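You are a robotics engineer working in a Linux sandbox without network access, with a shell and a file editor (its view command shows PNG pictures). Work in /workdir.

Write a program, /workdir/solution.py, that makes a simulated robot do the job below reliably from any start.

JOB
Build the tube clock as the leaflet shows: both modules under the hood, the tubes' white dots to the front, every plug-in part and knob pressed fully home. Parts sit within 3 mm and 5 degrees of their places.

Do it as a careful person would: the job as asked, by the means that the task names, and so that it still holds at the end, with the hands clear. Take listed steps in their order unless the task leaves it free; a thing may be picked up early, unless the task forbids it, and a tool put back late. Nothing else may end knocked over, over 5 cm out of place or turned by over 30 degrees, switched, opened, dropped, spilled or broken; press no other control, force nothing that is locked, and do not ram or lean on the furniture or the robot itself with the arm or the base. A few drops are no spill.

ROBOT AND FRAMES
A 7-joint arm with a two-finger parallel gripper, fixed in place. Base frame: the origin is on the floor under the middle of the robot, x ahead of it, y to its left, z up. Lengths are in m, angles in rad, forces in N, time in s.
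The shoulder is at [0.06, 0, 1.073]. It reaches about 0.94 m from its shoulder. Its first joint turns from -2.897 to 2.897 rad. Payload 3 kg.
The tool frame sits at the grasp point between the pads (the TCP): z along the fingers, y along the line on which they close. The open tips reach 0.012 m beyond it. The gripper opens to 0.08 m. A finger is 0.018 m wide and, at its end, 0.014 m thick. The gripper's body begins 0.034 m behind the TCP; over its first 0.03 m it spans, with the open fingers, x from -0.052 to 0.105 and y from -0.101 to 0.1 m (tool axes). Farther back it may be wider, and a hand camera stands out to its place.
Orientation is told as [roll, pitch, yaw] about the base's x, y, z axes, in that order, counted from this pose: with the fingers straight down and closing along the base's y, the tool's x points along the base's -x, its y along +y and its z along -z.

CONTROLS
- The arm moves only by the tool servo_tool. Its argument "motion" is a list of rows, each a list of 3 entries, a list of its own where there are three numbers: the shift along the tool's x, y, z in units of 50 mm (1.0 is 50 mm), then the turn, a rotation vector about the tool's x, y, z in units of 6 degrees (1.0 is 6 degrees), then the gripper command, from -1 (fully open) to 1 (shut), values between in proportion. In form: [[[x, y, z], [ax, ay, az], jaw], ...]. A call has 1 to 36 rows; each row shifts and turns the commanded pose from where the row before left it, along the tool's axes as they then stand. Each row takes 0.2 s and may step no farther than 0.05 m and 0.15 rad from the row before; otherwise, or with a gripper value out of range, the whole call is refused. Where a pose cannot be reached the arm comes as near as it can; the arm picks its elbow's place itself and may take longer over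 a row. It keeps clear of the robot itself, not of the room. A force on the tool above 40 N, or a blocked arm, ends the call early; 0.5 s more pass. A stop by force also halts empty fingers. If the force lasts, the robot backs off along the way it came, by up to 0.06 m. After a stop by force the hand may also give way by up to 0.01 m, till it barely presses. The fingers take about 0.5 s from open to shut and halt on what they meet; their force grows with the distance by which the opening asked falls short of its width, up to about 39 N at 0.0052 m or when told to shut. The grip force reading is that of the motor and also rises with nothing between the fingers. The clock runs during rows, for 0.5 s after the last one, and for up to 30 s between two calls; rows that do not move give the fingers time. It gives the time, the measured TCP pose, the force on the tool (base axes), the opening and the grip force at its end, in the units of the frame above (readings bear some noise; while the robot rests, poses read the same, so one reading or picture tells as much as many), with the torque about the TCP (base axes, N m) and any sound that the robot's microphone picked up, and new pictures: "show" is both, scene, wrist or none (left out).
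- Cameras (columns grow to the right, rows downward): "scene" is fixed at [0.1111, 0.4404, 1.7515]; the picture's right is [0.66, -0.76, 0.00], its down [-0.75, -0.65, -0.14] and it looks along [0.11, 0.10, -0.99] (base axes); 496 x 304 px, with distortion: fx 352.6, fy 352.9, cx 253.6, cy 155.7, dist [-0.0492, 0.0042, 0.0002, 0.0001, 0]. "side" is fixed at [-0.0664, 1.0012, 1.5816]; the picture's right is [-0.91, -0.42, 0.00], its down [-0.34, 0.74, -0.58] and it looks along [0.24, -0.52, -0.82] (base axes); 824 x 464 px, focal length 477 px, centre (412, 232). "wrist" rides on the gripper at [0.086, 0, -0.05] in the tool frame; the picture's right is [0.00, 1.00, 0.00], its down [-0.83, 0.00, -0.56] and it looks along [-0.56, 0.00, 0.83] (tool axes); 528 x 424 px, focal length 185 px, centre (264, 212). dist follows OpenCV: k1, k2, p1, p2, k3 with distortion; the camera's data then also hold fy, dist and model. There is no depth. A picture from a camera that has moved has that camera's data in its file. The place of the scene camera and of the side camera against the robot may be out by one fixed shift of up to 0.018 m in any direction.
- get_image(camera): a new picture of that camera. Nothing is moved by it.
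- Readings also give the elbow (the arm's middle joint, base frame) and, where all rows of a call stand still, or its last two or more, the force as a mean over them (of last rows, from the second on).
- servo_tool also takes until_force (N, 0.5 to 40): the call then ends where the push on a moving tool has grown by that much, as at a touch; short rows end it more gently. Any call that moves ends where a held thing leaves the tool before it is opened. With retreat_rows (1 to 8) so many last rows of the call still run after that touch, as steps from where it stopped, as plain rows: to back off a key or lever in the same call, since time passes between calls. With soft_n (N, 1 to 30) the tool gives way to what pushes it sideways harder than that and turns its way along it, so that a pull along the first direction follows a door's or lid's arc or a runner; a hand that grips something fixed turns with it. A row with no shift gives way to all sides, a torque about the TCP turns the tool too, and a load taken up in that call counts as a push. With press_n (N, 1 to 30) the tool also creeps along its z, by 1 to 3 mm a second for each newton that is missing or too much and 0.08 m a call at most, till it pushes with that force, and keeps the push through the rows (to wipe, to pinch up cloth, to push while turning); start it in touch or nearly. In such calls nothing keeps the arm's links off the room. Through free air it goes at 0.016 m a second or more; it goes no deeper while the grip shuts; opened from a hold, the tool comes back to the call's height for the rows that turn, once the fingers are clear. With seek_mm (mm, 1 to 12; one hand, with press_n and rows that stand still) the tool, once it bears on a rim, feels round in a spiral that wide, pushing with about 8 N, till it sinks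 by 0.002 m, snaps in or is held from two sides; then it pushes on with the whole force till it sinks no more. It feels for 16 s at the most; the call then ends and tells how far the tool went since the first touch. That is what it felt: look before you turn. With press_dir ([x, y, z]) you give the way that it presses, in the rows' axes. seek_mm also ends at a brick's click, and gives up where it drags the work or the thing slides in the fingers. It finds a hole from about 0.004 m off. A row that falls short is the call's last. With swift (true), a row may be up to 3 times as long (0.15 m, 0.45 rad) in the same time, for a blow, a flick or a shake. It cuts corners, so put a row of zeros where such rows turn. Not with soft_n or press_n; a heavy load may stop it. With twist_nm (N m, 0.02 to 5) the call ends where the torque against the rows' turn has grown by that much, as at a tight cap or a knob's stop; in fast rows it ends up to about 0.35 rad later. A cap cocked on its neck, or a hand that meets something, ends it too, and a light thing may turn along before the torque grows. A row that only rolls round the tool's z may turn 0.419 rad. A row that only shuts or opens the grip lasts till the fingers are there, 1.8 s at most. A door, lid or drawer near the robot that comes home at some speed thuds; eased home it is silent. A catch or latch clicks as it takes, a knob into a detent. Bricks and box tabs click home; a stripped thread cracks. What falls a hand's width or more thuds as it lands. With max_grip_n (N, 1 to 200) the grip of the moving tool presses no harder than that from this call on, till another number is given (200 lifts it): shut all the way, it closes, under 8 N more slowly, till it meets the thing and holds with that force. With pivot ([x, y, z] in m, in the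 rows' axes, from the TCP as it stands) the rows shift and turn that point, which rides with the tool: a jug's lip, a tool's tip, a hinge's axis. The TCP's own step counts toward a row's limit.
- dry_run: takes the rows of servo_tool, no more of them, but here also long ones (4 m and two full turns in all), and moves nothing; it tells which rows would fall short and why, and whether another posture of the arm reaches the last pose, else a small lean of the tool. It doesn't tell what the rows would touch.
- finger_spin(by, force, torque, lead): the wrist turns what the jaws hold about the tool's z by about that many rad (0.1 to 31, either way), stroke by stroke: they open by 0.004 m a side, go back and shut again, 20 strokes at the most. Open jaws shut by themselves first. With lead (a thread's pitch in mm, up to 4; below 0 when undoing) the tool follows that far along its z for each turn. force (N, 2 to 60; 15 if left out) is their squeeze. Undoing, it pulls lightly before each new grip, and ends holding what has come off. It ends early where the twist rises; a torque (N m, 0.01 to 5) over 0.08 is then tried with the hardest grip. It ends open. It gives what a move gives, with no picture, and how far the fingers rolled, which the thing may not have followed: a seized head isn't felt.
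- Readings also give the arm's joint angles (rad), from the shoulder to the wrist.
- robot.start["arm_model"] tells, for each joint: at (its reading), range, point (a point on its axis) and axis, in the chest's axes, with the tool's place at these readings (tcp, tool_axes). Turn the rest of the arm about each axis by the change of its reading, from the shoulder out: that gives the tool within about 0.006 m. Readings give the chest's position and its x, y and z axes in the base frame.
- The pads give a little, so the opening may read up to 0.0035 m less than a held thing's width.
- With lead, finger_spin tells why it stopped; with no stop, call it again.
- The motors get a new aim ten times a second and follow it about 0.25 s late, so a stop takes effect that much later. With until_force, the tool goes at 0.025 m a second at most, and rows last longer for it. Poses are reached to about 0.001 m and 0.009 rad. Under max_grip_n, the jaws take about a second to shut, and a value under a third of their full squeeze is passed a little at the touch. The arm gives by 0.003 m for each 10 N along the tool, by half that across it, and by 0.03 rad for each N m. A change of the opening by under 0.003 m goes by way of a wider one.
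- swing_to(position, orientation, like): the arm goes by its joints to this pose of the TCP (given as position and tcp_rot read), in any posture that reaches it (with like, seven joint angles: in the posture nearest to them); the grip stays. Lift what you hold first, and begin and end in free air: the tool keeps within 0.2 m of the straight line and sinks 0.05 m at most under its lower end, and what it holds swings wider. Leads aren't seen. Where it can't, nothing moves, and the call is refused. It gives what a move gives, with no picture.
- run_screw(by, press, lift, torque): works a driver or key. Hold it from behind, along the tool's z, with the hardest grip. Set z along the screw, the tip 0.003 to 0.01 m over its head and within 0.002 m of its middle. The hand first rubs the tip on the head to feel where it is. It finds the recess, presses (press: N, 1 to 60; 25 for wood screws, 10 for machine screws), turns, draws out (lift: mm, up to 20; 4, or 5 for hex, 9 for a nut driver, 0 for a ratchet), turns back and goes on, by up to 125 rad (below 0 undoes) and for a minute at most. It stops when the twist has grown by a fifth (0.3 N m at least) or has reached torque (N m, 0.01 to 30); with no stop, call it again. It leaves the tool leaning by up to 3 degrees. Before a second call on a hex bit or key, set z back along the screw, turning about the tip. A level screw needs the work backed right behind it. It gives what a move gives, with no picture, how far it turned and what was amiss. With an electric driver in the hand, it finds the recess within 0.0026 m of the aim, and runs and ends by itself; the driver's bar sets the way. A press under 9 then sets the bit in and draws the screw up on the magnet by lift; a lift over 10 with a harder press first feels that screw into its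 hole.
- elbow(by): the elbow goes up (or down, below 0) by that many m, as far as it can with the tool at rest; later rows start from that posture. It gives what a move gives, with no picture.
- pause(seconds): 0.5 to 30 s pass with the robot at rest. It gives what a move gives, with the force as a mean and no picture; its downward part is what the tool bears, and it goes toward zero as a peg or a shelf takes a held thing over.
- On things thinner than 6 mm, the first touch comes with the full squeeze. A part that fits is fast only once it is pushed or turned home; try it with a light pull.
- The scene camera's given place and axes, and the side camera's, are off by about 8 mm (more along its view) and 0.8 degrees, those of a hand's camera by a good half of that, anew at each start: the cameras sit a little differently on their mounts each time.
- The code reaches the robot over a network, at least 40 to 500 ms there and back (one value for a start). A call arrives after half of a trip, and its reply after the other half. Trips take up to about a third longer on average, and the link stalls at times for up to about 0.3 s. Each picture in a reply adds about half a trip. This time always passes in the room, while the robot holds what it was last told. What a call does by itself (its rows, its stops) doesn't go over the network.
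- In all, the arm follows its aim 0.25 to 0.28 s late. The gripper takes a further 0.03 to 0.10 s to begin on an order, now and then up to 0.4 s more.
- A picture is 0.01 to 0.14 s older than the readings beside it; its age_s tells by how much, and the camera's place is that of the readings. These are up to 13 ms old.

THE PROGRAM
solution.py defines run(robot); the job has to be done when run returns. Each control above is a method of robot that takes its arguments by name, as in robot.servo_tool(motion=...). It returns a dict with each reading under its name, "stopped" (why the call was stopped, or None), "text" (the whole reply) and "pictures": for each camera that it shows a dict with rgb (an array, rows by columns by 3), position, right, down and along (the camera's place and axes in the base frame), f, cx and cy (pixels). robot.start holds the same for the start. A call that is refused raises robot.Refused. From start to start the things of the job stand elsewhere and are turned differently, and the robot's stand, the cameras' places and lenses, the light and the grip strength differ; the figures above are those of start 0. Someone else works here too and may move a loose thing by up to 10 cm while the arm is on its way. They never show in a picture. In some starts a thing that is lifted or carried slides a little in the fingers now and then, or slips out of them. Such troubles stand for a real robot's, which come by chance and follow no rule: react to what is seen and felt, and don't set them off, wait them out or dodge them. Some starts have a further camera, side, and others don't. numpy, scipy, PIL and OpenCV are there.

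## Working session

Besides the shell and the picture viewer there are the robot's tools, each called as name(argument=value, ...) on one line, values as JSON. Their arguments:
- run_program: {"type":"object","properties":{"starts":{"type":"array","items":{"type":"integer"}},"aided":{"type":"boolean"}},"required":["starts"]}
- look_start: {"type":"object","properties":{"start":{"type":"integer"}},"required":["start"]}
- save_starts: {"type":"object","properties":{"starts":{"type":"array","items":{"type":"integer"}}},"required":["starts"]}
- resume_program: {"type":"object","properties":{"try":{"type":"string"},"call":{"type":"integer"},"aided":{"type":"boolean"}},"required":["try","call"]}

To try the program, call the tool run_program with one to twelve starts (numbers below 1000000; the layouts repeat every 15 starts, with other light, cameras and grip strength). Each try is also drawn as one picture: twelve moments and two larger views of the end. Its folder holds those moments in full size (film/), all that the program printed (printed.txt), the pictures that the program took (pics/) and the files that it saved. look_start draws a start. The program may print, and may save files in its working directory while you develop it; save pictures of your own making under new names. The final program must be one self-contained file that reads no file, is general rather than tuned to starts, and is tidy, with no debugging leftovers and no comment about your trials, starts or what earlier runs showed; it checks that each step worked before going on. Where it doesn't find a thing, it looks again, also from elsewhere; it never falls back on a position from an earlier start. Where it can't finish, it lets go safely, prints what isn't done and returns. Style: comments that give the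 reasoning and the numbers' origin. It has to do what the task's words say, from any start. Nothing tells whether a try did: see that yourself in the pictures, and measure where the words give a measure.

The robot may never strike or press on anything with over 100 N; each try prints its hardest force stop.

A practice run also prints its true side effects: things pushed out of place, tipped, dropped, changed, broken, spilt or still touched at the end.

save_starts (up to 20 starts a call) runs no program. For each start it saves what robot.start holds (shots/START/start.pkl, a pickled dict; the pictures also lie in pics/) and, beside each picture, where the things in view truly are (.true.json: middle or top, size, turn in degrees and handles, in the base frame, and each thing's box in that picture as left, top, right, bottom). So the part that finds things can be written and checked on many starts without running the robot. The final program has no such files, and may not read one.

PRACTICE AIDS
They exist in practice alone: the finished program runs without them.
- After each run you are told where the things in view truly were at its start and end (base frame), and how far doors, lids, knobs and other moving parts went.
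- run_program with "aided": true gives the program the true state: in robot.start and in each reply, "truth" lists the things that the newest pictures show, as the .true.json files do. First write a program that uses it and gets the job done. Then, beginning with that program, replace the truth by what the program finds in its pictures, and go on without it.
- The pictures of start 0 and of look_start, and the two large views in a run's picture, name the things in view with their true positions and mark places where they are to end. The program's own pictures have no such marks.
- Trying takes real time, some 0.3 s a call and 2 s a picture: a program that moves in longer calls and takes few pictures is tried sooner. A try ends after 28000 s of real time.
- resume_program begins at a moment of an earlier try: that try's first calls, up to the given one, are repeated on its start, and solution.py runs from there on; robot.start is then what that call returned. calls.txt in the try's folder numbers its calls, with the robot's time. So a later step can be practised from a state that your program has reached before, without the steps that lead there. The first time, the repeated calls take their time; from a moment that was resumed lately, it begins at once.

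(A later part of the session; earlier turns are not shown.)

```bash
cd /workdir && wc -l src/*.py && cat build.sh && cat src/00_head.py src/10_geometry.py src/20_models.py
```

```text
   10 src/00_head.py
  190 src/10_geometry.py
  187 src/20_models.py
  347 src/30_vision.py
  170 src/40_arm.py
  199 src/50_bench.py
  294 src/60_eyes.py
  222 src/70_plans.py
  214 src/80_hands.py
  139 src/90_job.py
 1972 total
#!/bin/bash
# ./build.sh [extra dev files]  -> solution.py
cd /workdir; cat src/*.py "$@" > solution.py; python3 -m py_compile solution.py && wc -l solution.py
"""Build the tube clock."""

import copy
import functools
import itertools

import cv2
import numpy as np
from scipy.spatial import ConvexHull
from scipy.spatial.transform import Rotation

# ---------------------------------------------------------------------------
# Geometry. Lengths are in mm, poses are 4 x 4 matrices.
# ---------------------------------------------------------------------------

UP = np.array([0.0, 0.0, 1.0])


def pose(rotation=None, place=(0, 0, 0)):
    matrix = np.eye(4)
    if rotation is not None:
        matrix[:3, :3] = rotation
    matrix[:3, 3] = place
    return matrix


def shift(x, y, z):
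    return pose(place=(x, y, z))


def turn(axis, degrees):
    return twist([0, 0, 0] + [degrees * (axis == name) for name in "xyz"])


def twist(six):
    """The pose of a shift (mm) and a rotation vector (degrees)."""
    return pose(cv2.Rodrigues(np.radians(np.asarray(six[3:], float)))[0], six[:3])


def untwist(matrix):
    return np.r_[matrix[:3, 3], Rotation.from_matrix(matrix[:3, :3]).as_rotvec(degrees=True)]


def inverse(matrix):
    return pose(matrix[:3, :3].T, -matrix[:3, :3].T @ matrix[:3, 3])


def apply(matrix, points):
    return np.asarray(points, float) @ matrix[:3, :3].T + matrix[:3, 3]


def moved(matrix, offset):
    """A pose shifted along the axes of the frame that it is given in."""
    return pose(matrix[:3, :3], matrix[:3, 3] + offset)


def swivelled(matrix, centre, degrees):
    """A pose turned about the upright through a point."""
    return shift(*centre) @ turn("z", degrees) @ shift(*-centre) @ matrix


def apart(first, second):
    """Distance (mm) and angle (degrees) between two poses."""
    six = untwist(inverse(first) @ second)
    return np.linalg.norm(six[:3]), np.linalg.norm(six[3:])


def blend(first, second, share):
    return first @ twist(untwist(inverse(first) @ second) * share)


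def unit(vectors):
    return vectors / np.maximum(np.linalg.norm(vectors, axis=-1, keepdims=True), 1e-9)


def heading(vector):
    return np.degrees(np.arctan2(vector[1], vector[0]))


def lean(matrix):
    """Degrees between a pose's z and straight up."""
    return np.degrees(np.arccos(np.clip(matrix[2, 2], -1, 1)))


class Solid:
    """The convex hull of some points, in one paint."""

    def __init__(self, points, paint):
        self.points = np.asarray(points, float)
        self.paint = paint
        hull = ConvexHull(self.points)
        same = np.abs(hull.equations[:, None] - hull.equations[None]).max(axis=2) < 1e-4
        first, face = np.unique(same.argmax(axis=1), return_inverse=True)
        self.normals, self.offsets = hull.equations[first, :3], hull.equations[first, 3]
        self.triangles, self.triangle_faces, self.area = hull.simplices, face, hull.area
        edges = [(*np.delete(hull.simplices[i], k), face[i], face[j])
                 for i, others in enumerate(hull.neighbors) for k, j in enumerate(others)
                 if face[i] < face[j]]
        self.edges = np.array(edges)
        self.middle = (self.points.min(axis=0) + self.points.max(axis=0)) / 2
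        self.radius = np.linalg.norm(self.points - self.middle, axis=1).max()

    def cast(self, origin, rays):
        """Where unit rays enter (inf for a miss), and by which face."""
        height = self.normals @ origin + self.offsets
        slope = rays @ self.normals.T
        crossing = -height / np.where(np.abs(slope) < 1e-9, 1e-9, slope)
        entries = np.where(slope <= -1e-9, crossing, -np.inf)
        leaves = np.where(slope > -1e-9, crossing, np.inf).min(axis=1)
        enters = entries.max(axis=1)
        return np.where((enters < leaves) & (enters > 0), enters, np.inf), entries.argmax(axis=1)

    def distance(self, points):
        """Height over the nearest face plane: below 0 inside, a little short near corners."""
        return (points @ self.normals.T + self.offsets).max(axis=-1)

    def surface(self, spacing):
        """Points spread evenly over the faces, with their normals."""
        a, b, c = self.points[self.triangles].transpose(1, 0, 2)
        area = np.cumsum(np.linalg.norm(np.cross(b - a, c - a), axis=1) / 2)
        index = np.arange(max(12, int(self.area / spacing ** 2))) + 0.5
        which = np.searchsorted(area, index / len(index) * area[-1])
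        # Multiples of the plastic number's powers fill a square without clumps.
        s, t = np.sqrt(index * 0.754878 % 1)[:, None], (index * 0.569840 % 1)[:, None]
        points = a[which] * (1 - s) + s * (b[which] * (1 - t) + c[which] * t)
        return points, self.normals[self.triangle_faces[which]]


def box(xs, ys, zs, paint=None):
    """A box between bounds; a single number is a size about zero."""
    xs, ys, zs = ((-s / 2, s / 2) if np.isscalar(s) else s for s in (xs, ys, zs))
    return Solid([(x, y, z) for x in xs for y in ys for z in zs], paint)


def lathe(profile, paint=None, at=(0, 0), sides=24):
    """A round body about z from (radius, height) pairs."""
    angle = np.arange(sides) * 2 * np.pi / sides
    # Corners stand a little out, so that the polygon's mean radius is the one asked for.
    grow = 2 / (1 + np.cos(np.pi / sides))
    return Solid([(at[0] + grow * r * np.cos(a), at[1] + grow * r * np.sin(a), z)
                  for r, z in profile for a in angle], paint)


def rod(radius, low, high, paint=None, at=(0, 0), sides=24):
    return lathe([(radius, low), (radius, high)], paint, at, sides)


def ball(radius, height, paint):
    angle = np.radians([-75, -45, -15, 15, 45, 75])
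    return lathe(list(zip(radius * np.cos(angle), height + radius * np.sin(angle))), paint, sides=12)


class Shape:
    """Solids that move as one."""

    def __init__(self, *solids):
        self.solids = solids
        self.points = np.vstack([s.points for s in solids])
        self.middle = (self.points.min(axis=0) + self.points.max(axis=0)) / 2
        self.radius = np.linalg.norm(self.points - self.middle, axis=1).max()
        self.ends = np.vstack([s.points[s.edges[:, :2]] for s in solids])
        self.sides = np.vstack([s.normals[s.edges[:, 2:]] for s in solids])
        self.owner = np.concatenate([np.full(len(s.edges), i) for i, s in enumerate(solids)])

    def cast(self, origin, rays):
        """Depth, solid number and normal of what unit rays meet first."""
        depth = np.full(len(rays), np.inf)
        number, normal = np.full(len(rays), -1), np.zeros((len(rays), 3))
        for i, solid in enumerate(self.solids):
            near = passing(origin, rays, solid.middle, solid.radius)
            if len(near):
                reach, face = solid.cast(origin, rays[near])
                first = reach < depth[near]
                near = near[first]
                depth[near], number[near], normal[near] = reach[first], i, solid.normals[face[first]]
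        return depth, number, normal

    def distance(self, points):
        return np.min([s.distance(points) for s in self.solids], axis=0)

    def surface(self, spacing):
        """Points on the outside, with their normals, solid numbers and areas."""
        found = []
        for i, solid in enumerate(self.solids):
            points, normals = solid.surface(spacing)
            outside = self.distance(points + 0.05 * normals) > 0
            count = outside.sum()
            found.append((points[outside], normals[outside], np.full(count, i), np.full(count, solid.area / len(points))))
        return tuple(np.concatenate(column) for column in zip(*found))

    def seams(self, spacing):
        """Points along the sharp edges."""
        sharp = (self.sides[:, 0] * self.sides[:, 1]).sum(axis=1) < 0.8
        return np.vstack([np.linspace(a, b, int(np.linalg.norm(b - a) / spacing) + 2) for a, b in self.ends[sharp]])


def passing(origin, rays, middle, radius):
    """The numbers of the rays whose lines go through a sphere."""
    offset = middle - origin
    return np.flatnonzero(offset @ offset - (rays @ offset) ** 2 < radius ** 2)

# ---------------------------------------------------------------------------
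# The kit: sizes and colours of its pieces. x is to the right, y to the back.
# A plug-in part counts from the middle of its peg's end.
# ---------------------------------------------------------------------------

# Colours (sRGB) of faces that look up, and of those that look sideways.
PAINTS = {
    "mat": ((99, 125, 144), (82, 72, 53)),
    "table": ((83, 99, 94), (83, 99, 94)),
    "wood": ((103, 85, 75), (46, 39, 34)),
    "circuit": ((50, 90, 64), (26, 45, 30)),
    "black": ((36, 37, 39), (22, 24, 25)),
    "hole": ((36, 40, 38), (36, 40, 38)),
    "steel": ((186, 189, 191), (70, 78, 74)),
    "cream": ((233, 229, 210), (122, 122, 113)),
    "paper": ((190, 188, 180), (160, 160, 158)),
    "blue": ((45, 80, 165), (14, 40, 85)),
    "purple": ((105, 58, 160), (46, 28, 78)),
    "yellow": ((230, 202, 84), (119, 101, 37)),
    "white": ((240, 243, 241), (156, 161, 160)),
    "brass": ((215, 170, 60), (56, 53, 22)),
    "brown": ((54, 48, 47), (33, 28, 28)),
    "anode": ((58, 58, 55), (49, 49, 45)),
    "mica": ((190, 188, 173), (121, 118, 108)),
    "orange": ((215, 110, 65), (140, 62, 40)),
}
PAINT_NUMBER = {name: number for number, name in enumerate(PAINTS)}
PAINT_TOP, PAINT_SIDE = np.array(list(PAINTS.values()), np.float32).transpose(1, 0, 2)

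# 200 directions spread evenly over the sphere, a golden angle apart.
SIDES = np.array([(np.sqrt(1 - z * z) * np.cos(2.39996 * i), np.sqrt(1 - z * z) * np.sin(2.39996 * i), z)
                  for i, z in enumerate(np.linspace(-0.995, 0.995, 200))])


class Kind:
    """What a piece looks like; unseen adds solids, such as glass, that only take up room.

    A broad piece is too large to be covered with points, so corners are tested against it instead.
    """

    def __init__(self, name, looks, unseen=(), broad=False):
        self.name, self.broad = name, broad
        self.looks, self.body = Shape(*looks), Shape(*looks, *unseen)
        self.paints = np.array([PAINT_NUMBER.get(solid.paint, -1) for solid in looks])

    def dots(self):
        """Points on the body, closer together on its edges, to test for collisions."""
        spacing = 15 if self.broad else 4
        return np.vstack([self.body.surface(spacing)[0], self.body.seams(spacing * 0.75)])

    @functools.lru_cache
    def skin(self, count):
        """About so many points on what is seen: places, normals, paint numbers, and areas from all SIDES.

        From a side where the piece hides a point behind another of its solids, the point's area is 0.
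        """
        area = sum(solid.area for solid in self.looks.solids)
        surface = self.looks.surface(np.sqrt(area / count))
        points, normals, solids, areas = (column[self.paints[surface[2]] >= 0] for column in surface)
        shown = []
        for eye in self.body.middle + SIDES * 8 * self.body.radius:
            depth, first, _ = self.looks.cast(eye, unit(points - eye))
            shown.append((first == solids) | (depth > np.linalg.norm(points - eye, axis=1) - 0.5))
        return points, normals, self.paints[solids], areas * shown


class Part(Kind):
    """A piece that is picked up.

    mark is its most telling paint. pinches lists where the pads may hold it:
    middle, direction of closing, width, and a cost for the less good ones. It slides by stroke
    into its place. fold is the turn after which it looks and fits the same: 0 for any turn.
    """

    def __init__(self, name, looks, mark, pinches, stroke, fold=360, unseen=()):
        super().__init__(name, looks, unseen)
        self.mark, self.pinches, self.stroke, self.fold = PAINT_NUMBER[mark], pinches, stroke, fold
        self.hull = Solid(self.body.points[ConvexHull(self.body.points).vertices], None)
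        # A slender part falls over unless it is set down quite upright.
        size = np.ptp(self.body.points, axis=0)
        self.slender = size[2] > 2 * size[0]
        self.grain = self.body.surface(1.5)[0]


class Thing:
    def __init__(self, kind, place):
        self.kind, self.pose = kind, place
        self.oriented = True  # false for a tube whose dot has not been seen
        self.doubted = False  # true while it is being handled, and its place has to be seen again

    @property
    def middle(self):
        return apply(self.pose, self.kind.body.middle)


def block(at, size, heights, paint):
    return box(*((a - s / 2, a + s / 2) for a, s in zip(at, size)), heights, paint)


def peg(back, front, depth, length):
    """Pegs that fit only one way round are wider at the back."""
    return Solid([(side * width / 2, y, z) for width, y in ((back, depth / 2), (front, -depth / 2))
                  for side in (-1, 1) for z in (0, length)], "black")


def all_round(middle, width, cost):
    """Pinches across a round body, every 15 degrees."""
    return [(middle, (np.cos(a), np.sin(a), 0), width, cost) for a in np.radians(np.arange(0, 180, 15))]


ALONG_X, ALONG_Y, ALONG_Z = np.eye(3)
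TUBE_SOCKETS, MODULE_SOCKETS, SHAFTS = (-72, 72, -34, 34), {"blue": -112, "purple": 112}, (-144, 144)
MODULE_HOLDERS = {"blue": (225, -85), "purple": (-225, -85)}

TABLE = Kind("table", [box(1100, (-168, 550), (-30, -10), "table")], [box(1600, (-300, 800), (-60, -10))], broad=True)
MAT = Kind("mat", [box(720, 300, (-10, 0), "mat")], broad=True)
# No loose part stands higher than a tube in its holder; the hand crosses the table above that.
HEADROOM = Kind("headroom", [box(1200, (-280, 300), (-10, 70))], broad=True)
HOLDERS = Kind("holders", [block((x, 70), (19.6, 11.6), (0, 10), "black") for x in (-300, -230, 230, 300)]
               + [block(at, (21, 11.6), (0, 10), "black") for at in MODULE_HOLDERS.values()]
               + [block((-230, -6), (10, 8), (0, 10), "black")])
LEAFLET = Kind("leaflet", [box(420, 193, (0, 3), "paper"),
                           Solid([(x, y + t, z) for x in (-210, 210) for t in (0, 4)
                                  for y, z in ((-96.5, 3), (52, 264))], "paper")], broad=True)
BASE = Kind("base", [box(344, 90, (2, 22), "wood"), box(306, 46, (22, 24.2), "circuit"),
                     box(10, 8, (24, 54.5), "black")]
            + [block((x, 0), (19, 11), (24, 54.5), "black") for x in TUBE_SOCKETS]
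            + [block((x, 0), (21, 11), (24, 33), paint) for paint, x in MODULE_SOCKETS.items()]
            + [block((x, 13.5), (18, 7), (24, 27), "black") for x in (-53, 53)]
            + [block((x, 0), (12, 12), (24, 31), "steel") for x in SHAFTS]
            + [rod(3, 31, 66, "steel", (x, 0), 12) for x in SHAFTS])

HOOD = Part("hood",
            [box(320, 58, (0, 32), "cream"), box(11, 9.5, (31, 32.1), "hole")]
            + [block((x, 0), (19.6, 11.6), (31, 32.1), "hole") for x in TUBE_SOCKETS]
            + [rod(3.7, 31, 32.1, "hole", (x, 0), 12) for x in SHAFTS],
            mark="cream", stroke=14,
            pinches=[((x, 0, 24), ALONG_Y, 58, abs(x) / 10) for x in (0, -20, 20, -45, 45)])
BOARD_PINCHES = ([((0, y, z), ALONG_X, 26, cost) for y, z, cost in ((4, 15, 1), (-2, 15, 3), (10, 15, 3), (-8, 12, 8))]
                 + [((0, 0, 10), ALONG_Y, 36, 10)])
MODULE_PEG, STRIPE = peg(15.2, 11.2, 5.8, 9.1), box(24.6, (-17.2, -13.1), (10, 10.9), "white")
BLUE = Part("blue module",
            [MODULE_PEG, box(26, 36, (9.1, 10.8), "blue"), STRIPE,
             box(24.5, (-6.7, 17.3), (10.8, 20.2), "blue"), box(11.7, (-6.8, 17.4), (10.8, 20.3), "yellow")],
            mark="blue", stroke=7,
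            pinches=[((0, 5, 16), ALONG_Y, 24, 0)] + BOARD_PINCHES)
PURPLE = Part("purple module",
              [MODULE_PEG, box(26, 36, (9.1, 10.8), "purple"), STRIPE,
               rod(12.7, 10.8, 19.3, "purple", (0, 4)), rod(10, 19.3, 20, "white", (0, 4))],
              mark="purple", stroke=7,
              pinches=all_round((0, 4, 15.5), 25, 0) + BOARD_PINCHES)
DOT = Kind("white dot", [box(4.6, (-12, -11), (10.6, 15.6), "white"), rod(11.7, 8.2, 17)])
TUBE = Part("number tube",
            [peg(13.6, 9.2, 5.4, 8.2), lathe([(11.7, 8.2), (11.7, 17), (9.5, 19)], "brown"), DOT.looks.solids[0],
             rod(7.7, 24.6, 55.4, "anode"), rod(8.2, 55.4, 56, "mica")],
            unseen=[lathe([(10, 19), (10, 59), (7.5, 65), (2, 68)])], mark="anode", stroke=8,
            pinches=all_round((0, 0, 41), 20, 0) + all_round((0, 0, 50), 20, 1) + all_round((0, 0, 34), 20, 2)
            + [((0, 0, 34), ALONG_Z, 68, 15)])
LAMP = Part("colon lamp",
            [peg(5.6, 5.6, 3.8, 8), lathe([(7.4, 8), (7.4, 16.9), (6.1, 18.7)], "brown"),
             ball(3, 33.5, "orange"), ball(3, 46.5, "orange")],
            unseen=[lathe([(6.5, 19), (6.5, 53), (4.5, 57), (1, 58)])], mark="brown", stroke=8, fold=180,
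            pinches=all_round((0, 0, 33), 13, 0) + all_round((0, 0, 41), 13, 1.5) + all_round((0, 0, 48), 13, 4)
            + [((0, 0, 29), ALONG_Z, 58, 15)])
BORE = Kind("bore", [rod(3, -0.1, 1, "hole", sides=12), rod(9.85, 0, 15.7)])
KNOB = Part("knob", [rod(9.85, 0, 15.7, "brass"), BORE.looks.solids[0]],
            mark="brass", stroke=10, fold=0, pinches=all_round((0, 0, 8), 20.5, 0))
COVERED = Kind("base with hood", [*BASE.looks.solids, box(320, 58, (22, 54), "cream")])
KIT = {HOOD: 1, BLUE: 1, PURPLE: 1, KNOB: 2, TUBE: 4, LAMP: 1}  # the most telling colours first

# The leaflet's steps in order: each kind of part with its places on the base.
STEPS = [(BLUE, [shift(MODULE_SOCKETS["blue"], 0, 26)]), (PURPLE, [shift(MODULE_SOCKETS["purple"], 0, 26)]),
         (HOOD, [shift(0, 0, 22)]), (LAMP, [shift(0, 0, 46)]),
         (TUBE, [shift(x, 0, 46) for x in TUBE_SOCKETS]), (KNOB, [shift(x, 0, 56) for x in SHAFTS])]
HOLDER_OF = {BLUE: shift(*MODULE_HOLDERS["blue"], 2.5), PURPLE: shift(*MODULE_HOLDERS["purple"], 2.5)}

# The hand in the tool's frame. Behind the fingers all is 3 mm larger than the gripper's given spans.
FINGER = Kind("finger", [Solid([(x, y, z) for z, half, thick in ((12, 9, 15), (-36, 10.5, 27))
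                                for x in (-half, half) for y in (0, thick)], None)])
PALM = Kind("palm", [box(70, 208, (-110, -31))],
            unseen=[box((-55, 108), 52, (-75, -31)), rod(62, -270, -100, sides=12)])


def hand(tool, gap):
    return [Thing(PALM, tool)] + [Thing(FINGER, tool @ turn("z", side) @ shift(0, gap / 2, 0)) for side in (0, 180)]
```

```bash
cd /workdir && cat src/70_plans.py
```

```text
# ---------------------------------------------------------------------------
# Planning: how to hold a part so that it can be both picked up and put in its place
# ---------------------------------------------------------------------------

MARGIN = 1.5  # the least gap to things that the hand passes; their places are known to about 0.7 mm
SLACKS = (8, 4)  # how far each finger opens beyond the part: the more the better


class Grasp:
    """A way to hold a part. pose is the tool's in the part's frame; tilt counts from along its axis."""

    def __init__(self, kind, place, width, cost=0):
        self.kind, self.pose, self.width, self.tilt = kind, place, width, lean(place @ DOWN)
        self.cost = cost + self.tilt / 8

    def contact(self):
        """The part's points that the pads press on, or else the point between them."""
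        x, y, z = apply(inverse(self.pose), self.kind.grain).T
        # The pads are 18 mm wide, about 24 mm long, and each gives by over 1.2 mm.
        pressed = (np.abs(x) < 9) & (np.abs(z) < 12) & (np.abs(y) > self.width / 2 - 1.2)
        both = (y[pressed] > 0).any() and (y[pressed] < 0).any()
        return self.kind.grain[pressed] if both else self.pose[None, :3, 3]

    def wobble(self):
        """How easily a push on its peg swings the part: that lever over the length that the pads hold."""
        length = np.linalg.norm(np.ptp(self.contact @ self.pose[:3, [0, 2]], axis=0))
        return max(self.contact[:, 2].mean(), 20) / max(length, 0.1)

    def is_sound(self):
        """Whether the pads have a hold, and nothing else of the shut hand touches the part."""
        return self.wobble < 4.5 and alone(self.kind).gap(hand(self.pose, self.width + 1.5)) > 0.4


@functools.cache
def alone(kind):
    return Obstacles([Thing(kind, np.eye(4))])


@functools.cache
def grasps(kind):
    """At each pinch: either way round, at any tilt, and with the pads drawn back by up to 14 mm."""
    found = []
    for (middle, closing, width, cost), side in itertools.product(kind.pinches, (1, -1)):
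        y, z = side * np.array(closing), ALONG_X if closing[2] else -UP
        for tilt, back in itertools.product(range(-165, 181, 15), range(0, 15, 2)):
            place = pose(np.c_[np.cross(y, z), y, z], middle) @ turn("y", tilt) @ shift(0, 0, -back)
            found.append(Grasp(kind, place, width, cost + back / 4))
    return found


class Visit:
    """The hand's way down to a tool pose and up again: open on one way, with the part on the other."""

    def __init__(self, tool, opening, over, joints, movers, room):
        self.tool, self.opening, self.over, self.joints = tool, opening, over, joints
        self.movers, self.room = movers, room


def short_of(tool):
    """Where the open hand begins its last, straight way along the fingers."""
    return tool @ shift(0, 0, -20)


class Plan:
    """A part's way: to a seat on the base, into a holder or onto the free mat."""

    def __init__(self, thing, grasp, fetch, goal, bring, cost):
        self.thing, self.grasp, self.fetch, self.goal, self.bring = thing, grasp, fetch, goal, bring
        self.cost = cost + grasp.cost + sum(max(0, 8 - visit.room) / 2 for visit in (fetch, bring) if visit)


class Planner:
    """Plans for one part, among all things but those to be ignored."""

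    def __init__(self, pilot, thing, ignored=()):
        self.pilot, self.bench, self.thing = pilot, pilot.bench, thing
        others = self.bench.without(thing, *ignored)
        self.obstacles, self.airspace = Obstacles(others), Obstacles(others + [self.bench.headroom])
        self.standing = Obstacles([other for other in others if not other.kind.broad])
        self.loose = Obstacles([other for other in others if other in self.bench.loose])
        self.floor = self.bench.mat.pose[2, 3]

    def visit(self, place, grasp, load_margin):
        """The hand's way to the part at this pose, or None if it is blocked or out of reach."""
        kind, tool = self.thing.kind, place @ grasp.pose
        for slack in SLACKS:
            opening = min(grasp.width + 2 * slack, 80)
            if self.obstacles.gap(hand(tool, opening)) > MARGIN:
                break
        else:
            return None
        load = [Thing(kind, raised(place, height)) for height in (4, 15, 30, 50)]
        if self.loose.gap(load) < load_margin:
            return None
        for height in range(50, 200, 15):
            over = raised(tool, height)
            if self.airspace.gap(hand(over, opening) + [Thing(kind, raised(place, height))]) > 18:
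                break
        else:
            return None
        way = [blend(over, short_of(tool), share) for share in (0.4, 0.7, 1)] + [tool]
        passing_by = [piece for step in way for piece in hand(step, opening)]
        itself = [Thing(piece.kind, inverse(place) @ piece.pose) for piece in passing_by]
        if self.obstacles.gap(passing_by) < MARGIN or alone(kind).gap(itself) < 0.4:
            return None
        kinematics = self.pilot.kinematics
        joints = kinematics.posture(over)
        down = None if joints is None else kinematics.follow(joints, way)
        if down is None or self.obstacles.arm_gap(kinematics.forward(down[-1])[1]) < 5:
            return None
        return Visit(tool, opening, over, joints, passing_by + load, self.standing.gap(hand(tool, opening)))

    def holds(self, wanted):
        """The wanted grasps by which the part can be picked up, the best first, each with its visit."""
        if self.pilot.held:
            if wanted(self.pilot.grasp):
                yield self.pilot.grasp, None
            return
        place = self.thing.pose
        choice = [grasp for grasp in grasps(self.thing.kind) if wanted(grasp)]
        tools = place @ np.array([grasp.pose for grasp in choice]).reshape(-1, 4, 4)
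        slant = np.degrees(np.arccos(np.clip(-tools[:, 2, 2], -1, 1)))
        corners = np.vstack([apply(piece.pose, piece.kind.body.points) for piece in hand(np.eye(4), 20)])
        lowest = (tools[:, 2, :3] @ corners.T).min(axis=1) + tools[:, 2, 3]
        order = np.argsort([grasp.cost for grasp in choice] + slant / 20, kind="stable")
        for i in order[((slant < 80) & (lowest > self.floor - 10))[order]]:
            visit = choice[i].is_sound and self.visit(place, choice[i], -MARGIN)
            if visit:
                yield choice[i], visit

    def best(self, wanted, goals, load_margin, tries):
        """The best of the first few plans; goals(grasp) gives poses for the part, each with a cost."""
        found, visits = [], {}
        for grasp, fetch in itertools.islice(self.holds(wanted), tries):
            for goal, cost in goals(grasp):
                # A round part gives the same pose of the tool in many ways.
                key = (np.round((goal @ grasp.pose)[:3] * [20, 20, 20, 1]) + 0.0).tobytes(), grasp.width
                if key not in visits:
                    visits[key] = self.visit(goal, grasp, load_margin)
                if visits[key]:
                    found.append(Plan(self.thing, grasp, fetch, goal, visits[key], cost))
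                    break
            if len(found) >= 20:
                break
        return min(found, key=lambda plan: plan.cost, default=None)

    def plug_into(self, places):
        """A plan to one of these places. The arm presses well only within 30 degrees of the fingers' line."""
        kind = self.thing.kind
        turns = range(0, 360, kind.fold or 15)

        def goals(grasp):
            options = [(place @ turn("z", angle), rank) for rank, place in enumerate(places) for angle in turns]
            # A lamp's peg is all but hidden, so the wrist must be free to feel for its turn at the socket.
            weight = 10 if kind is LAMP else 1
            return sorted(((goal, 3 * rank + weight * self.wrist_strain(goal @ grasp.pose)) for goal, rank in options),
                          key=lambda option: option[1])

        return self.best(lambda grasp: grasp.tilt < 33 and grasp.wobble < 2.6, goals, 3, 400) if self.thing.oriented else None

    def wrist_strain(self, tool):
        """0 with the last joint in the middle of its range, 2 near its ends."""
        return abs(self.pilot.kinematics.wrist_turn(tool)) / 90

    def spots(self):
        """Free places in the mat's frame, the best first: far from other things and within easy reach."""
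        grid = np.mgrid[-320:321:40, -110:111:37, 8:9].reshape(3, -1).T
        points = apply(self.bench.mat.pose, grid)
        room = np.array([np.linalg.norm(self.standing.points - point, axis=1).min() for point in points])
        reach = np.linalg.norm((points - self.pilot.kinematics.points[0])[:, :2], axis=1)
        cost = np.maximum(75 - room, 0) / 5 + np.maximum(np.abs(reach - 560) - 90, 0) / 15
        cost += 5 * (np.linalg.norm((points - self.thing.middle)[:, :2], axis=1) < 50)  # its present place was no good
        return [(grid[i], cost[i]) for i in np.argsort(cost)[:30] if room[i] > 35]

    def set_down(self, leans):
        """A plan to put the part on the free mat, so that it leans by an angle within these bounds."""
        kind, mat = self.thing.kind, self.bench.mat.pose
        tilted = [tool_at((0, 0, 0), 0, tilt) for tilt in range(-30, 76, 15)]

        @functools.cache
        def stances(grasp):
            """Tool poses over the origin at which the part touches the mat and the hand does not."""
            found = []
            for place in [np.eye(4)] + [tool @ inverse(grasp.pose) for tool in tilted]:
                if leans[0] <= lean(place) <= leans[1] and lean(place @ grasp.pose @ DOWN) < 85:
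                    place = moved(place, -apply(place, kind.body.middle))
                    place = raised(place, -apply(place, kind.body.points)[:, 2].min())
                    pieces = hand(place @ grasp.pose, grasp.width)
                    if min(apply(piece.pose, piece.kind.body.points)[:, 2].min() for piece in pieces) > MARGIN:
                        found.append(place)
            return sorted(found, key=lean)[:2]

        def goals(grasp):
            for place, (point, cost) in itertools.product(stances(grasp), self.spots):
                options = [shift(*point[:2], 0) @ turn("z", yaw) @ place for yaw in range(0, 360, 30)]
                # All of it comes to rest on the mat, and the hood keeps its front to the front.
                options = [mat @ option for option in options if (kind is not HOOD or option[0, 0] > 0.8)
                           and (np.abs(apply(option, kind.hull.points)[:, :2]) < (350, 145)).all()]
                for goal in sorted(options, key=lambda option: self.wrist_strain(option @ grasp.pose)):
                    yield goal, cost + lean(place) / 10

        return self.best(stances, goals, 20, 60)

    def put_right(self):
        """A plan that leaves the part easier to take, or at least elsewhere."""
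        thing, kind = self.thing, self.thing.kind
        # A module tips over on its peg; its holder keeps it upright.
        holder = self.bench.mat.pose @ HOLDER_OF[kind] if kind in HOLDER_OF else None
        plan = self.plug_into([holder]) if holder is not None and apart(holder, thing.pose)[0] > 3 else None
        if plan:
            return plan, True
        # A squat part that is turned part of the way falls on towards upright; a slender one may only lie.
        for leans in [(0, 0.1)] + ([(85, 100)] if kind.slender else [(0, lean(thing.pose) - 40), (0, 180)]):
            plan = self.set_down(leans)
            if plan:
                return plan, False
        return None, False
```

```bash
cd /workdir && cat src/80_hands.py src/90_job.py
```

```text
# ---------------------------------------------------------------------------
# Handling
# ---------------------------------------------------------------------------


class Hands:
    """Carries out plans, and checks each step by sight and feel."""

    def __init__(self, eyes):
        self.eyes, self.pilot, self.arm, self.bench = eyes, eyes.pilot, eyes.arm, eyes.bench

    def descend(self, *path):
        """Go down at a creep; anything that is in the way stops the hand at 6 N."""
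        if not self.arm.move(path, step=10, until_force=6):
            self.check_hold()
            raise Setback(f"the hand met something: {self.arm.reply['stopped']}")

    def check_hold(self):
        """The fingers close on nothing when a part has slipped out."""
        pilot = self.pilot
        if pilot.held and self.arm.gap < 4:
            self.bench.forget(pilot.held)
            name, pilot.held = pilot.held.kind.name, None
            raise Setback(f"the {name} is not in the hand")

    def pick(self, plan):
        arm, pilot, thing, visit = self.arm, self.pilot, plan.thing, plan.fetch
        arm.grip(visit.opening)
        pilot.travel(visit.over, visit.joints)
        view, seen = self.eyes.snap(), thing.pose
        thing.doubted = True
        if not self.eyes.confirm(thing, view) or self.eyes.missing([view]):
            raise Setback("something has been moved")
        # In the hand the hood will hide the base, so this is the last look at that.
        if thing.kind is HOOD and not self.eyes.confirm(self.bench.base, view):
            raise Setback("the base has been moved")
        # The close look from several sides is better than this one picture, unless the part has been nudged.
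        if apart(seen, thing.pose)[0] < 1:
            thing.pose = seen
        tool = thing.pose @ plan.grasp.pose
        self.descend(short_of(tool), tool)
        arm.settle(tool)
        grasp = inverse(thing.pose) @ arm.pose
        arm.grip(0)
        note("gripped", arm.gap, plan.grasp.width, arm.force, untwist(inverse(tool) @ arm.pose))
        # The pads give by up to 3.5 mm.
        if not -4.5 < arm.gap - plan.grasp.width < 2:
            arm.grip(visit.opening)
            raise Setback(f"the fingers missed the {thing.kind.name}")
        # Shutting has drawn the part to the middle between the pads.
        grasp = grasp @ shift(0, (inverse(grasp) @ plan.grasp.pose)[1, 3], 0)
        pilot.held, pilot.grasp = thing, Grasp(thing.kind, grasp, plan.grasp.width)
        lifted = arm.move([raised(arm.aim, 14)], step=3) and arm.move([raised(tool, visit.over[2, 3] - visit.tool[2, 3])])
        self.check_hold()
        if not lifted:
            raise Setback(f"the {thing.kind.name} does not come up: {arm.reply['stopped']}")

    def look_at_load(self, blind=False):
        """See how the part sits in the hand, and give the picture. A plan stands a small slip only."""
        view, name = self.eyes.snap(), self.pilot.held.kind.name
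        note("carried", self.pilot.held, self.arm.gap)
        self.check_hold()
        slip = self.eyes.check_grasp(view)
        note("      -> ", self.pilot.held, self.pilot.grasp.wobble)
        if slip and (slip[0] > 4 or slip[1] > 6):
            raise Slip(f"the {name} has slid by {slip[0]:.0f} mm and swung by {slip[1]:.0f} degrees")
        if not (slip or blind):
            raise Setback(f"the {name} does not show in the hand as it should")
        return view

    def carry(self, plan):
        """Bring the part over its goal."""
        if plan.fetch:
            self.pick(plan)
        self.pilot.travel(plan.bring.over, plan.bring.joints)

    def let_go(self, plan):
        arm, pilot = self.arm, self.pilot
        arm.unload()
        pilot.held.pose, pilot.held = arm.pose @ inverse(pilot.grasp.pose), None
        arm.grip(plan.bring.opening)
        arm.move([short_of(arm.aim), raised(arm.aim, plan.bring.over[2, 3] - plan.bring.tool[2, 3])], step=10)

    def touch(self, tool):
        """Go down towards a pose till the part bears on something."""
        self.arm.move([tool], step=3, until_force=3)
        self.check_hold()

    def look_again(self, thing):
        """See how a part that has been let go has come to rest."""
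        self.bench.forget(thing)
        if thing.kind is HOOD:
            self.eyes.find_hood(self.eyes.sweep())
        elif not self.eyes.inspect(apply(thing.pose, (0, 0, 12)), [thing.kind]):
            raise Setback(f"the {thing.kind.name} is not where it was put")

    def set_down(self, plan):
        """Put a part on a free spot of the mat. That works by touch even if its pose in the hand is unknown."""
        self.carry(plan)
        self.look_at_load(blind=True)
        tool = plan.goal @ self.pilot.grasp.pose
        if self.arm.move([raised(tool, 8)], step=10, until_force=3):
            self.arm.settle(raised(tool, 8))
            self.touch(raised(tool, -25))
        self.check_hold()
        note("set down", untwist(inverse(tool) @ self.arm.pose), self.arm.force)
        self.let_go(plan)
        self.look_again(plan.thing)

    def offset(self, goal):
        """How far the held part is to the side of a goal, and how high over it."""
        off = (self.arm.pose @ inverse(self.pilot.grasp.pose) - goal)[:3, 3]
        return np.linalg.norm(off[:2]), off[2]

    def enter(self, goal):
        """Work a part into the mouth of its socket with a light push, which cannot jam it. True if it is in."""
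        arm, kind = self.arm, self.pilot.held.kind

        def sinks(**options):
            """A part that rests on the rim or in the chamfer has gone in by less than 2.8 mm."""
            arm.press(10, **options)
            self.check_hold()
            aside, height = self.offset(goal)
            note("   pressed", aside, height, arm.force, arm.reply["torque"], arm.heard.split())
            return "snap" in arm.heard or (aside < 5 and height < kind.stroke - 2.8)

        for count, angle in enumerate(WIGGLES[kind]):
            if count:
                arm.move([raised(arm.aim, goal[2, 3] + kind.stroke + 5 - (arm.aim @ inverse(self.pilot.grasp.pose))[2, 3])], step=5)
                self.look_at_load()
            mouth = raised(goal @ turn("z", angle) @ self.pilot.grasp.pose, kind.stroke + 3)
            if count:
                arm.move([mouth], step=5)
            else:
                self.descend(mouth)
            arm.settle(mouth)
            self.touch(raised(mouth, -kind.stroke - 5))
            note("  touch", angle, *self.offset(goal))
            # A lamp is more likely turned wrongly than off the hole, so it first goes through all its turns.
            if sinks(soft_n=2) or ((kind is not LAMP or count >= 12) and sinks(seek_mm=4)):
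                return True
        return False

    def swivel(self, degrees):
        """The aim turned about the held part's axis."""
        return swivelled(self.arm.aim, (self.arm.pose @ inverse(self.pilot.grasp.pose))[:3, 3], degrees)

    def snap_home(self, goal):
        """Press a part home; that takes 10 to 14 N. A peg that binds is turned a little each way. True at a snap."""
        arm = self.arm
        for force, angle in ((18, 0), (20, 3), (20, -6), (26, 3)):
            arm.press(force, [self.swivel(angle)], soft_n=2)
            aside, height = self.offset(goal)
            note("   home", force, aside, height, arm.force, arm.reply["torque"], arm.heard.split())
            if "snap" in arm.heard or aside > 5 or height < -3:
                break
        return "snap" in arm.heard

    def centre_lamp(self):
        """The lamp's peg has 6 degrees of play each way: feel for both ends and leave it in the middle."""
        arm, ends = self.arm, []
        arm.unload()
        for way in (1, -1):
            # The socket resists with 0.05 N m at 12 degrees; the pads hold about twice that.
            arm.move([self.swivel(32 * way)], spin=0.9, twist_nm=0.05)
            ends.append(arm.pose)
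        note("  play", apart(*ends)[1])
        arm.move([self.swivel(min(apart(*ends)[1] / 2, 13))], spin=2)
        arm.press(15, soft_n=2)

    def plug(self, plan, seat=None):
        """Put a part into a seat on the base and press it home, or without a seat into its holder."""
        arm, bench, thing, kind = self.arm, self.bench, plan.thing, plan.thing.kind
        base, goal = bench.base.pose, plan.goal
        self.carry(plan)
        view = self.look_at_load()
        if seat is not None and kind is not HOOD and not self.eyes.confirm(bench.base, view):
            raise Setback("the base has been moved")
        if seat is not None:
            goal = bench.base.pose @ inverse(base) @ goal
        arm.heard = ""
        if not self.enter(goal):
            raise Setback(f"the {kind.name} does not go in")
        snapped = seat is not None and kind is not HOOD and self.snap_home(goal)
        if snapped and kind is LAMP:
            self.centre_lamp()
        if not snapped:
            arm.unload()
            self.look_at_load()
        # A part that may have snapped unheard is not pulled at: it is let go and looked at.
        self.let_go(plan)
        thing.doubted = False
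        if snapped:
            bench.fit(thing, seat)
        if not self.sits(thing, goal) or (seat is not None and not snapped and kind is not HOOD):
            if snapped:
                raise Setback(f"the {kind.name} does not show in its place")
            self.look_again(thing)
        elif seat is not None:
            bench.fit(thing, seat)

    def sits(self, thing, goal):
        """Whether a picture shows a part that has just been let go at its goal, and level."""
        thing.pose = goal
        share = self.eyes.nudge(thing, [self.eyes.snap()], [1.5, 1.5, 0.3, 0.3, 1, 1])
        off = np.abs(apply(thing.pose, thing.kind.hull.points) - apply(goal, thing.kind.hull.points)).max()
        note("sits", share, off, thing)
        return share > 0.4 and off < 3


# Turns (degrees) at which a part is offered to its socket. Each step is under twice the peg's play.
WIGGLES = {BLUE: (0, 5, -5), PURPLE: (0, 5, -5), HOOD: (0, 0.5, -0.5), TUBE: (0, 4, -4, 8, -8), KNOB: (0, 0),
           LAMP: (0, 15, -15, 30, -30, 45, -45, 60, 75, 90, -60, -75, *range(-82, 90, 15))}

# ---------------------------------------------------------------------------
# The job
# ---------------------------------------------------------------------------


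class Job:
    def __init__(self, robot):
        self.robot, self.arm = robot, Arm(robot)
        self.bench = self.pilot = self.eyes = self.hands = None
        self.views = [View(picture) for picture in robot.start["pictures"].values()]
        self.surveys = 0

    def get_bearings(self):
        """Find the mat in the pictures so far, and by it all the large things."""
        arm = self.arm
        mat, quality = find_mat(self.views, arm.kinematics.points[0])
        note("mat", quality)
        if quality < 0.28:
            self.look_round()
            raise Setback("the mat is not in sight")
        bench = Bench(mat)
        eyes = Eyes(Pilot(arm, bench), self.robot.start)
        views = eyes.sweep(20 * self.surveys)
        self.surveys += 1
        self.views = views[:4]
        eyes.calibrate(views)
        self.bench, self.pilot, self.eyes, self.hands = bench, eyes.pilot, eyes, Hands(eyes)
        eyes.spot(views)

    def look_round(self):
        """More pictures while nothing is known: from a little higher up, with the hand turned."""
        arm = self.arm
        tool = tool_at((*arm.pose[:2, 3], max(arm.pose[2, 3], 1150)), heading(arm.pose[:3, 1]) - 90 + 70)
        for goal in (raised(arm.pose, tool[2, 3] - arm.pose[2, 3]), tool):
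            joints = arm.kinematics.posture(goal)
            if joints is not None:
                arm.swing(goal, joints)
        arm.move([], rest=1, show="both")
        self.views = self.views[-3:] + [View(picture) for picture in arm.reply["pictures"].values()]

    def take_stock(self):
        """After a setback: see afresh where everything is, from other sides than before."""
        arm, bench, eyes, pilot = self.arm, self.bench, self.eyes, self.pilot
        arm.move([], rest=3)
        arm.unload()
        if pilot.held and arm.gap < 4:
            bench.forget(pilot.held)
            pilot.held = None
        pilot.rise()
        if not pilot.held:
            arm.grip(80)
        self.surveys += 1
        views = eyes.sweep((0, 25, -25)[self.surveys % 3])
        base = bench.base.pose
        eyes.find_base(views)
        # Once a part is plugged in through it, the hood cannot leave the base.
        pinned = any(thing.kind in (LAMP, TUBE) for thing in bench.fitted)
        for thing in bench.things:
            if thing is not pilot.held and (thing.doubted or (thing.kind is HOOD and not pinned)):
                bench.forget(thing)
        if bench.lacking(HOOD):
            eyes.find_hood(views)
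        else:
            eyes.nudge(bench.base, views, FLAT * [5, 5, 0, 0, 0, 2], reaches=(5, 3, 2, 2))
        for thing in eyes.missing(views):
            bench.forget(thing)
        eyes.spot(views)
        # Unless the base's move explains the setback, a fresh grasp is the best cure.
        if pilot.held and apart(base, bench.base.pose)[0] < 3:
            self.put_right(pilot.held)

    def open_steps(self):
        return self.bench.open_steps() if self.bench else STEPS

    def put_right(self, thing):
        """Set a part down so that it is easier to take. False if it cannot be moved."""
        plan, into_holder = Planner(self.pilot, thing).put_right()
        note("put right", thing, plan, into_holder)
        if plan:
            (self.hands.plug if into_holder else self.hands.set_down)(plan)
        return plan is not None

    def clear_way(self, plan):
        """Move a loose part that is in the way of a plan. False if there is none that can be moved."""
        movers = plan.bring.movers + (plan.fetch.movers if plan.fetch else [])
        return not self.pilot.held and any(other is not plan.thing and Obstacles([other]).gap(movers) < 3 and self.put_right(other)
                   for other in self.bench.loose)

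    def advance(self, kind, seats):
        """Fit one part of this kind, or move something so that it can be fitted."""
        bench, held, shoulder = self.bench, self.pilot.held, self.arm.kinematics.points[0]
        if held and held.kind is not kind and self.put_right(held):
            return None
        # Far parts need a tilted hand, for which there is most room while the base is empty.
        parts = sorted((thing for thing in bench.loose if thing.kind is kind and held in (None, thing)),
                       key=lambda thing: -np.linalg.norm(thing.middle - shoulder))
        places = [bench.base.pose @ seat for seat in seats]
        for thing in parts:
            plan = Planner(self.pilot, thing).plug_into(places)
            note("plug", thing, plan)
            if plan:
                return self.hands.plug(plan, seats[np.argmin([apart(place, plan.goal)[0] for place in places])])
        for thing in parts:
            unhindered = Planner(self.pilot, thing, bench.loose)
            plan = unhindered.plug_into(places)
            if (plan and self.clear_way(plan)) or self.put_right(thing):
                return None
            plan = unhindered.put_right()[0]
            if plan and self.clear_way(plan):
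                return None
        raise Setback(f"there is no way to take a {kind.name}" if parts else f"a {kind.name} is not in sight")

    def work(self):
        """Go through the steps; give up on one that ten moves have not finished."""
        in_doubt, moves, most_fitted = False, 0, 0
        while self.open_steps() and moves < 10:
            try:
                moves += 1
                if not self.bench:
                    self.get_bearings()
                elif in_doubt:
                    self.take_stock()
                in_doubt = False
                if self.open_steps():
                    self.advance(*self.open_steps()[0])
            except Setback as setback:
                print(f"Setback: {setback}.")
                in_doubt = not isinstance(setback, Slip)
            if self.bench and len(self.bench.fitted) > most_fitted:
                moves, most_fitted = 0, len(self.bench.fitted)


def run(robot):
    job = Job(robot)
    job.work()
    job.pilot.rise()
    for kind, seats in job.open_steps():
        print(f"Not done: {len(seats)} x {kind.name}.")
```

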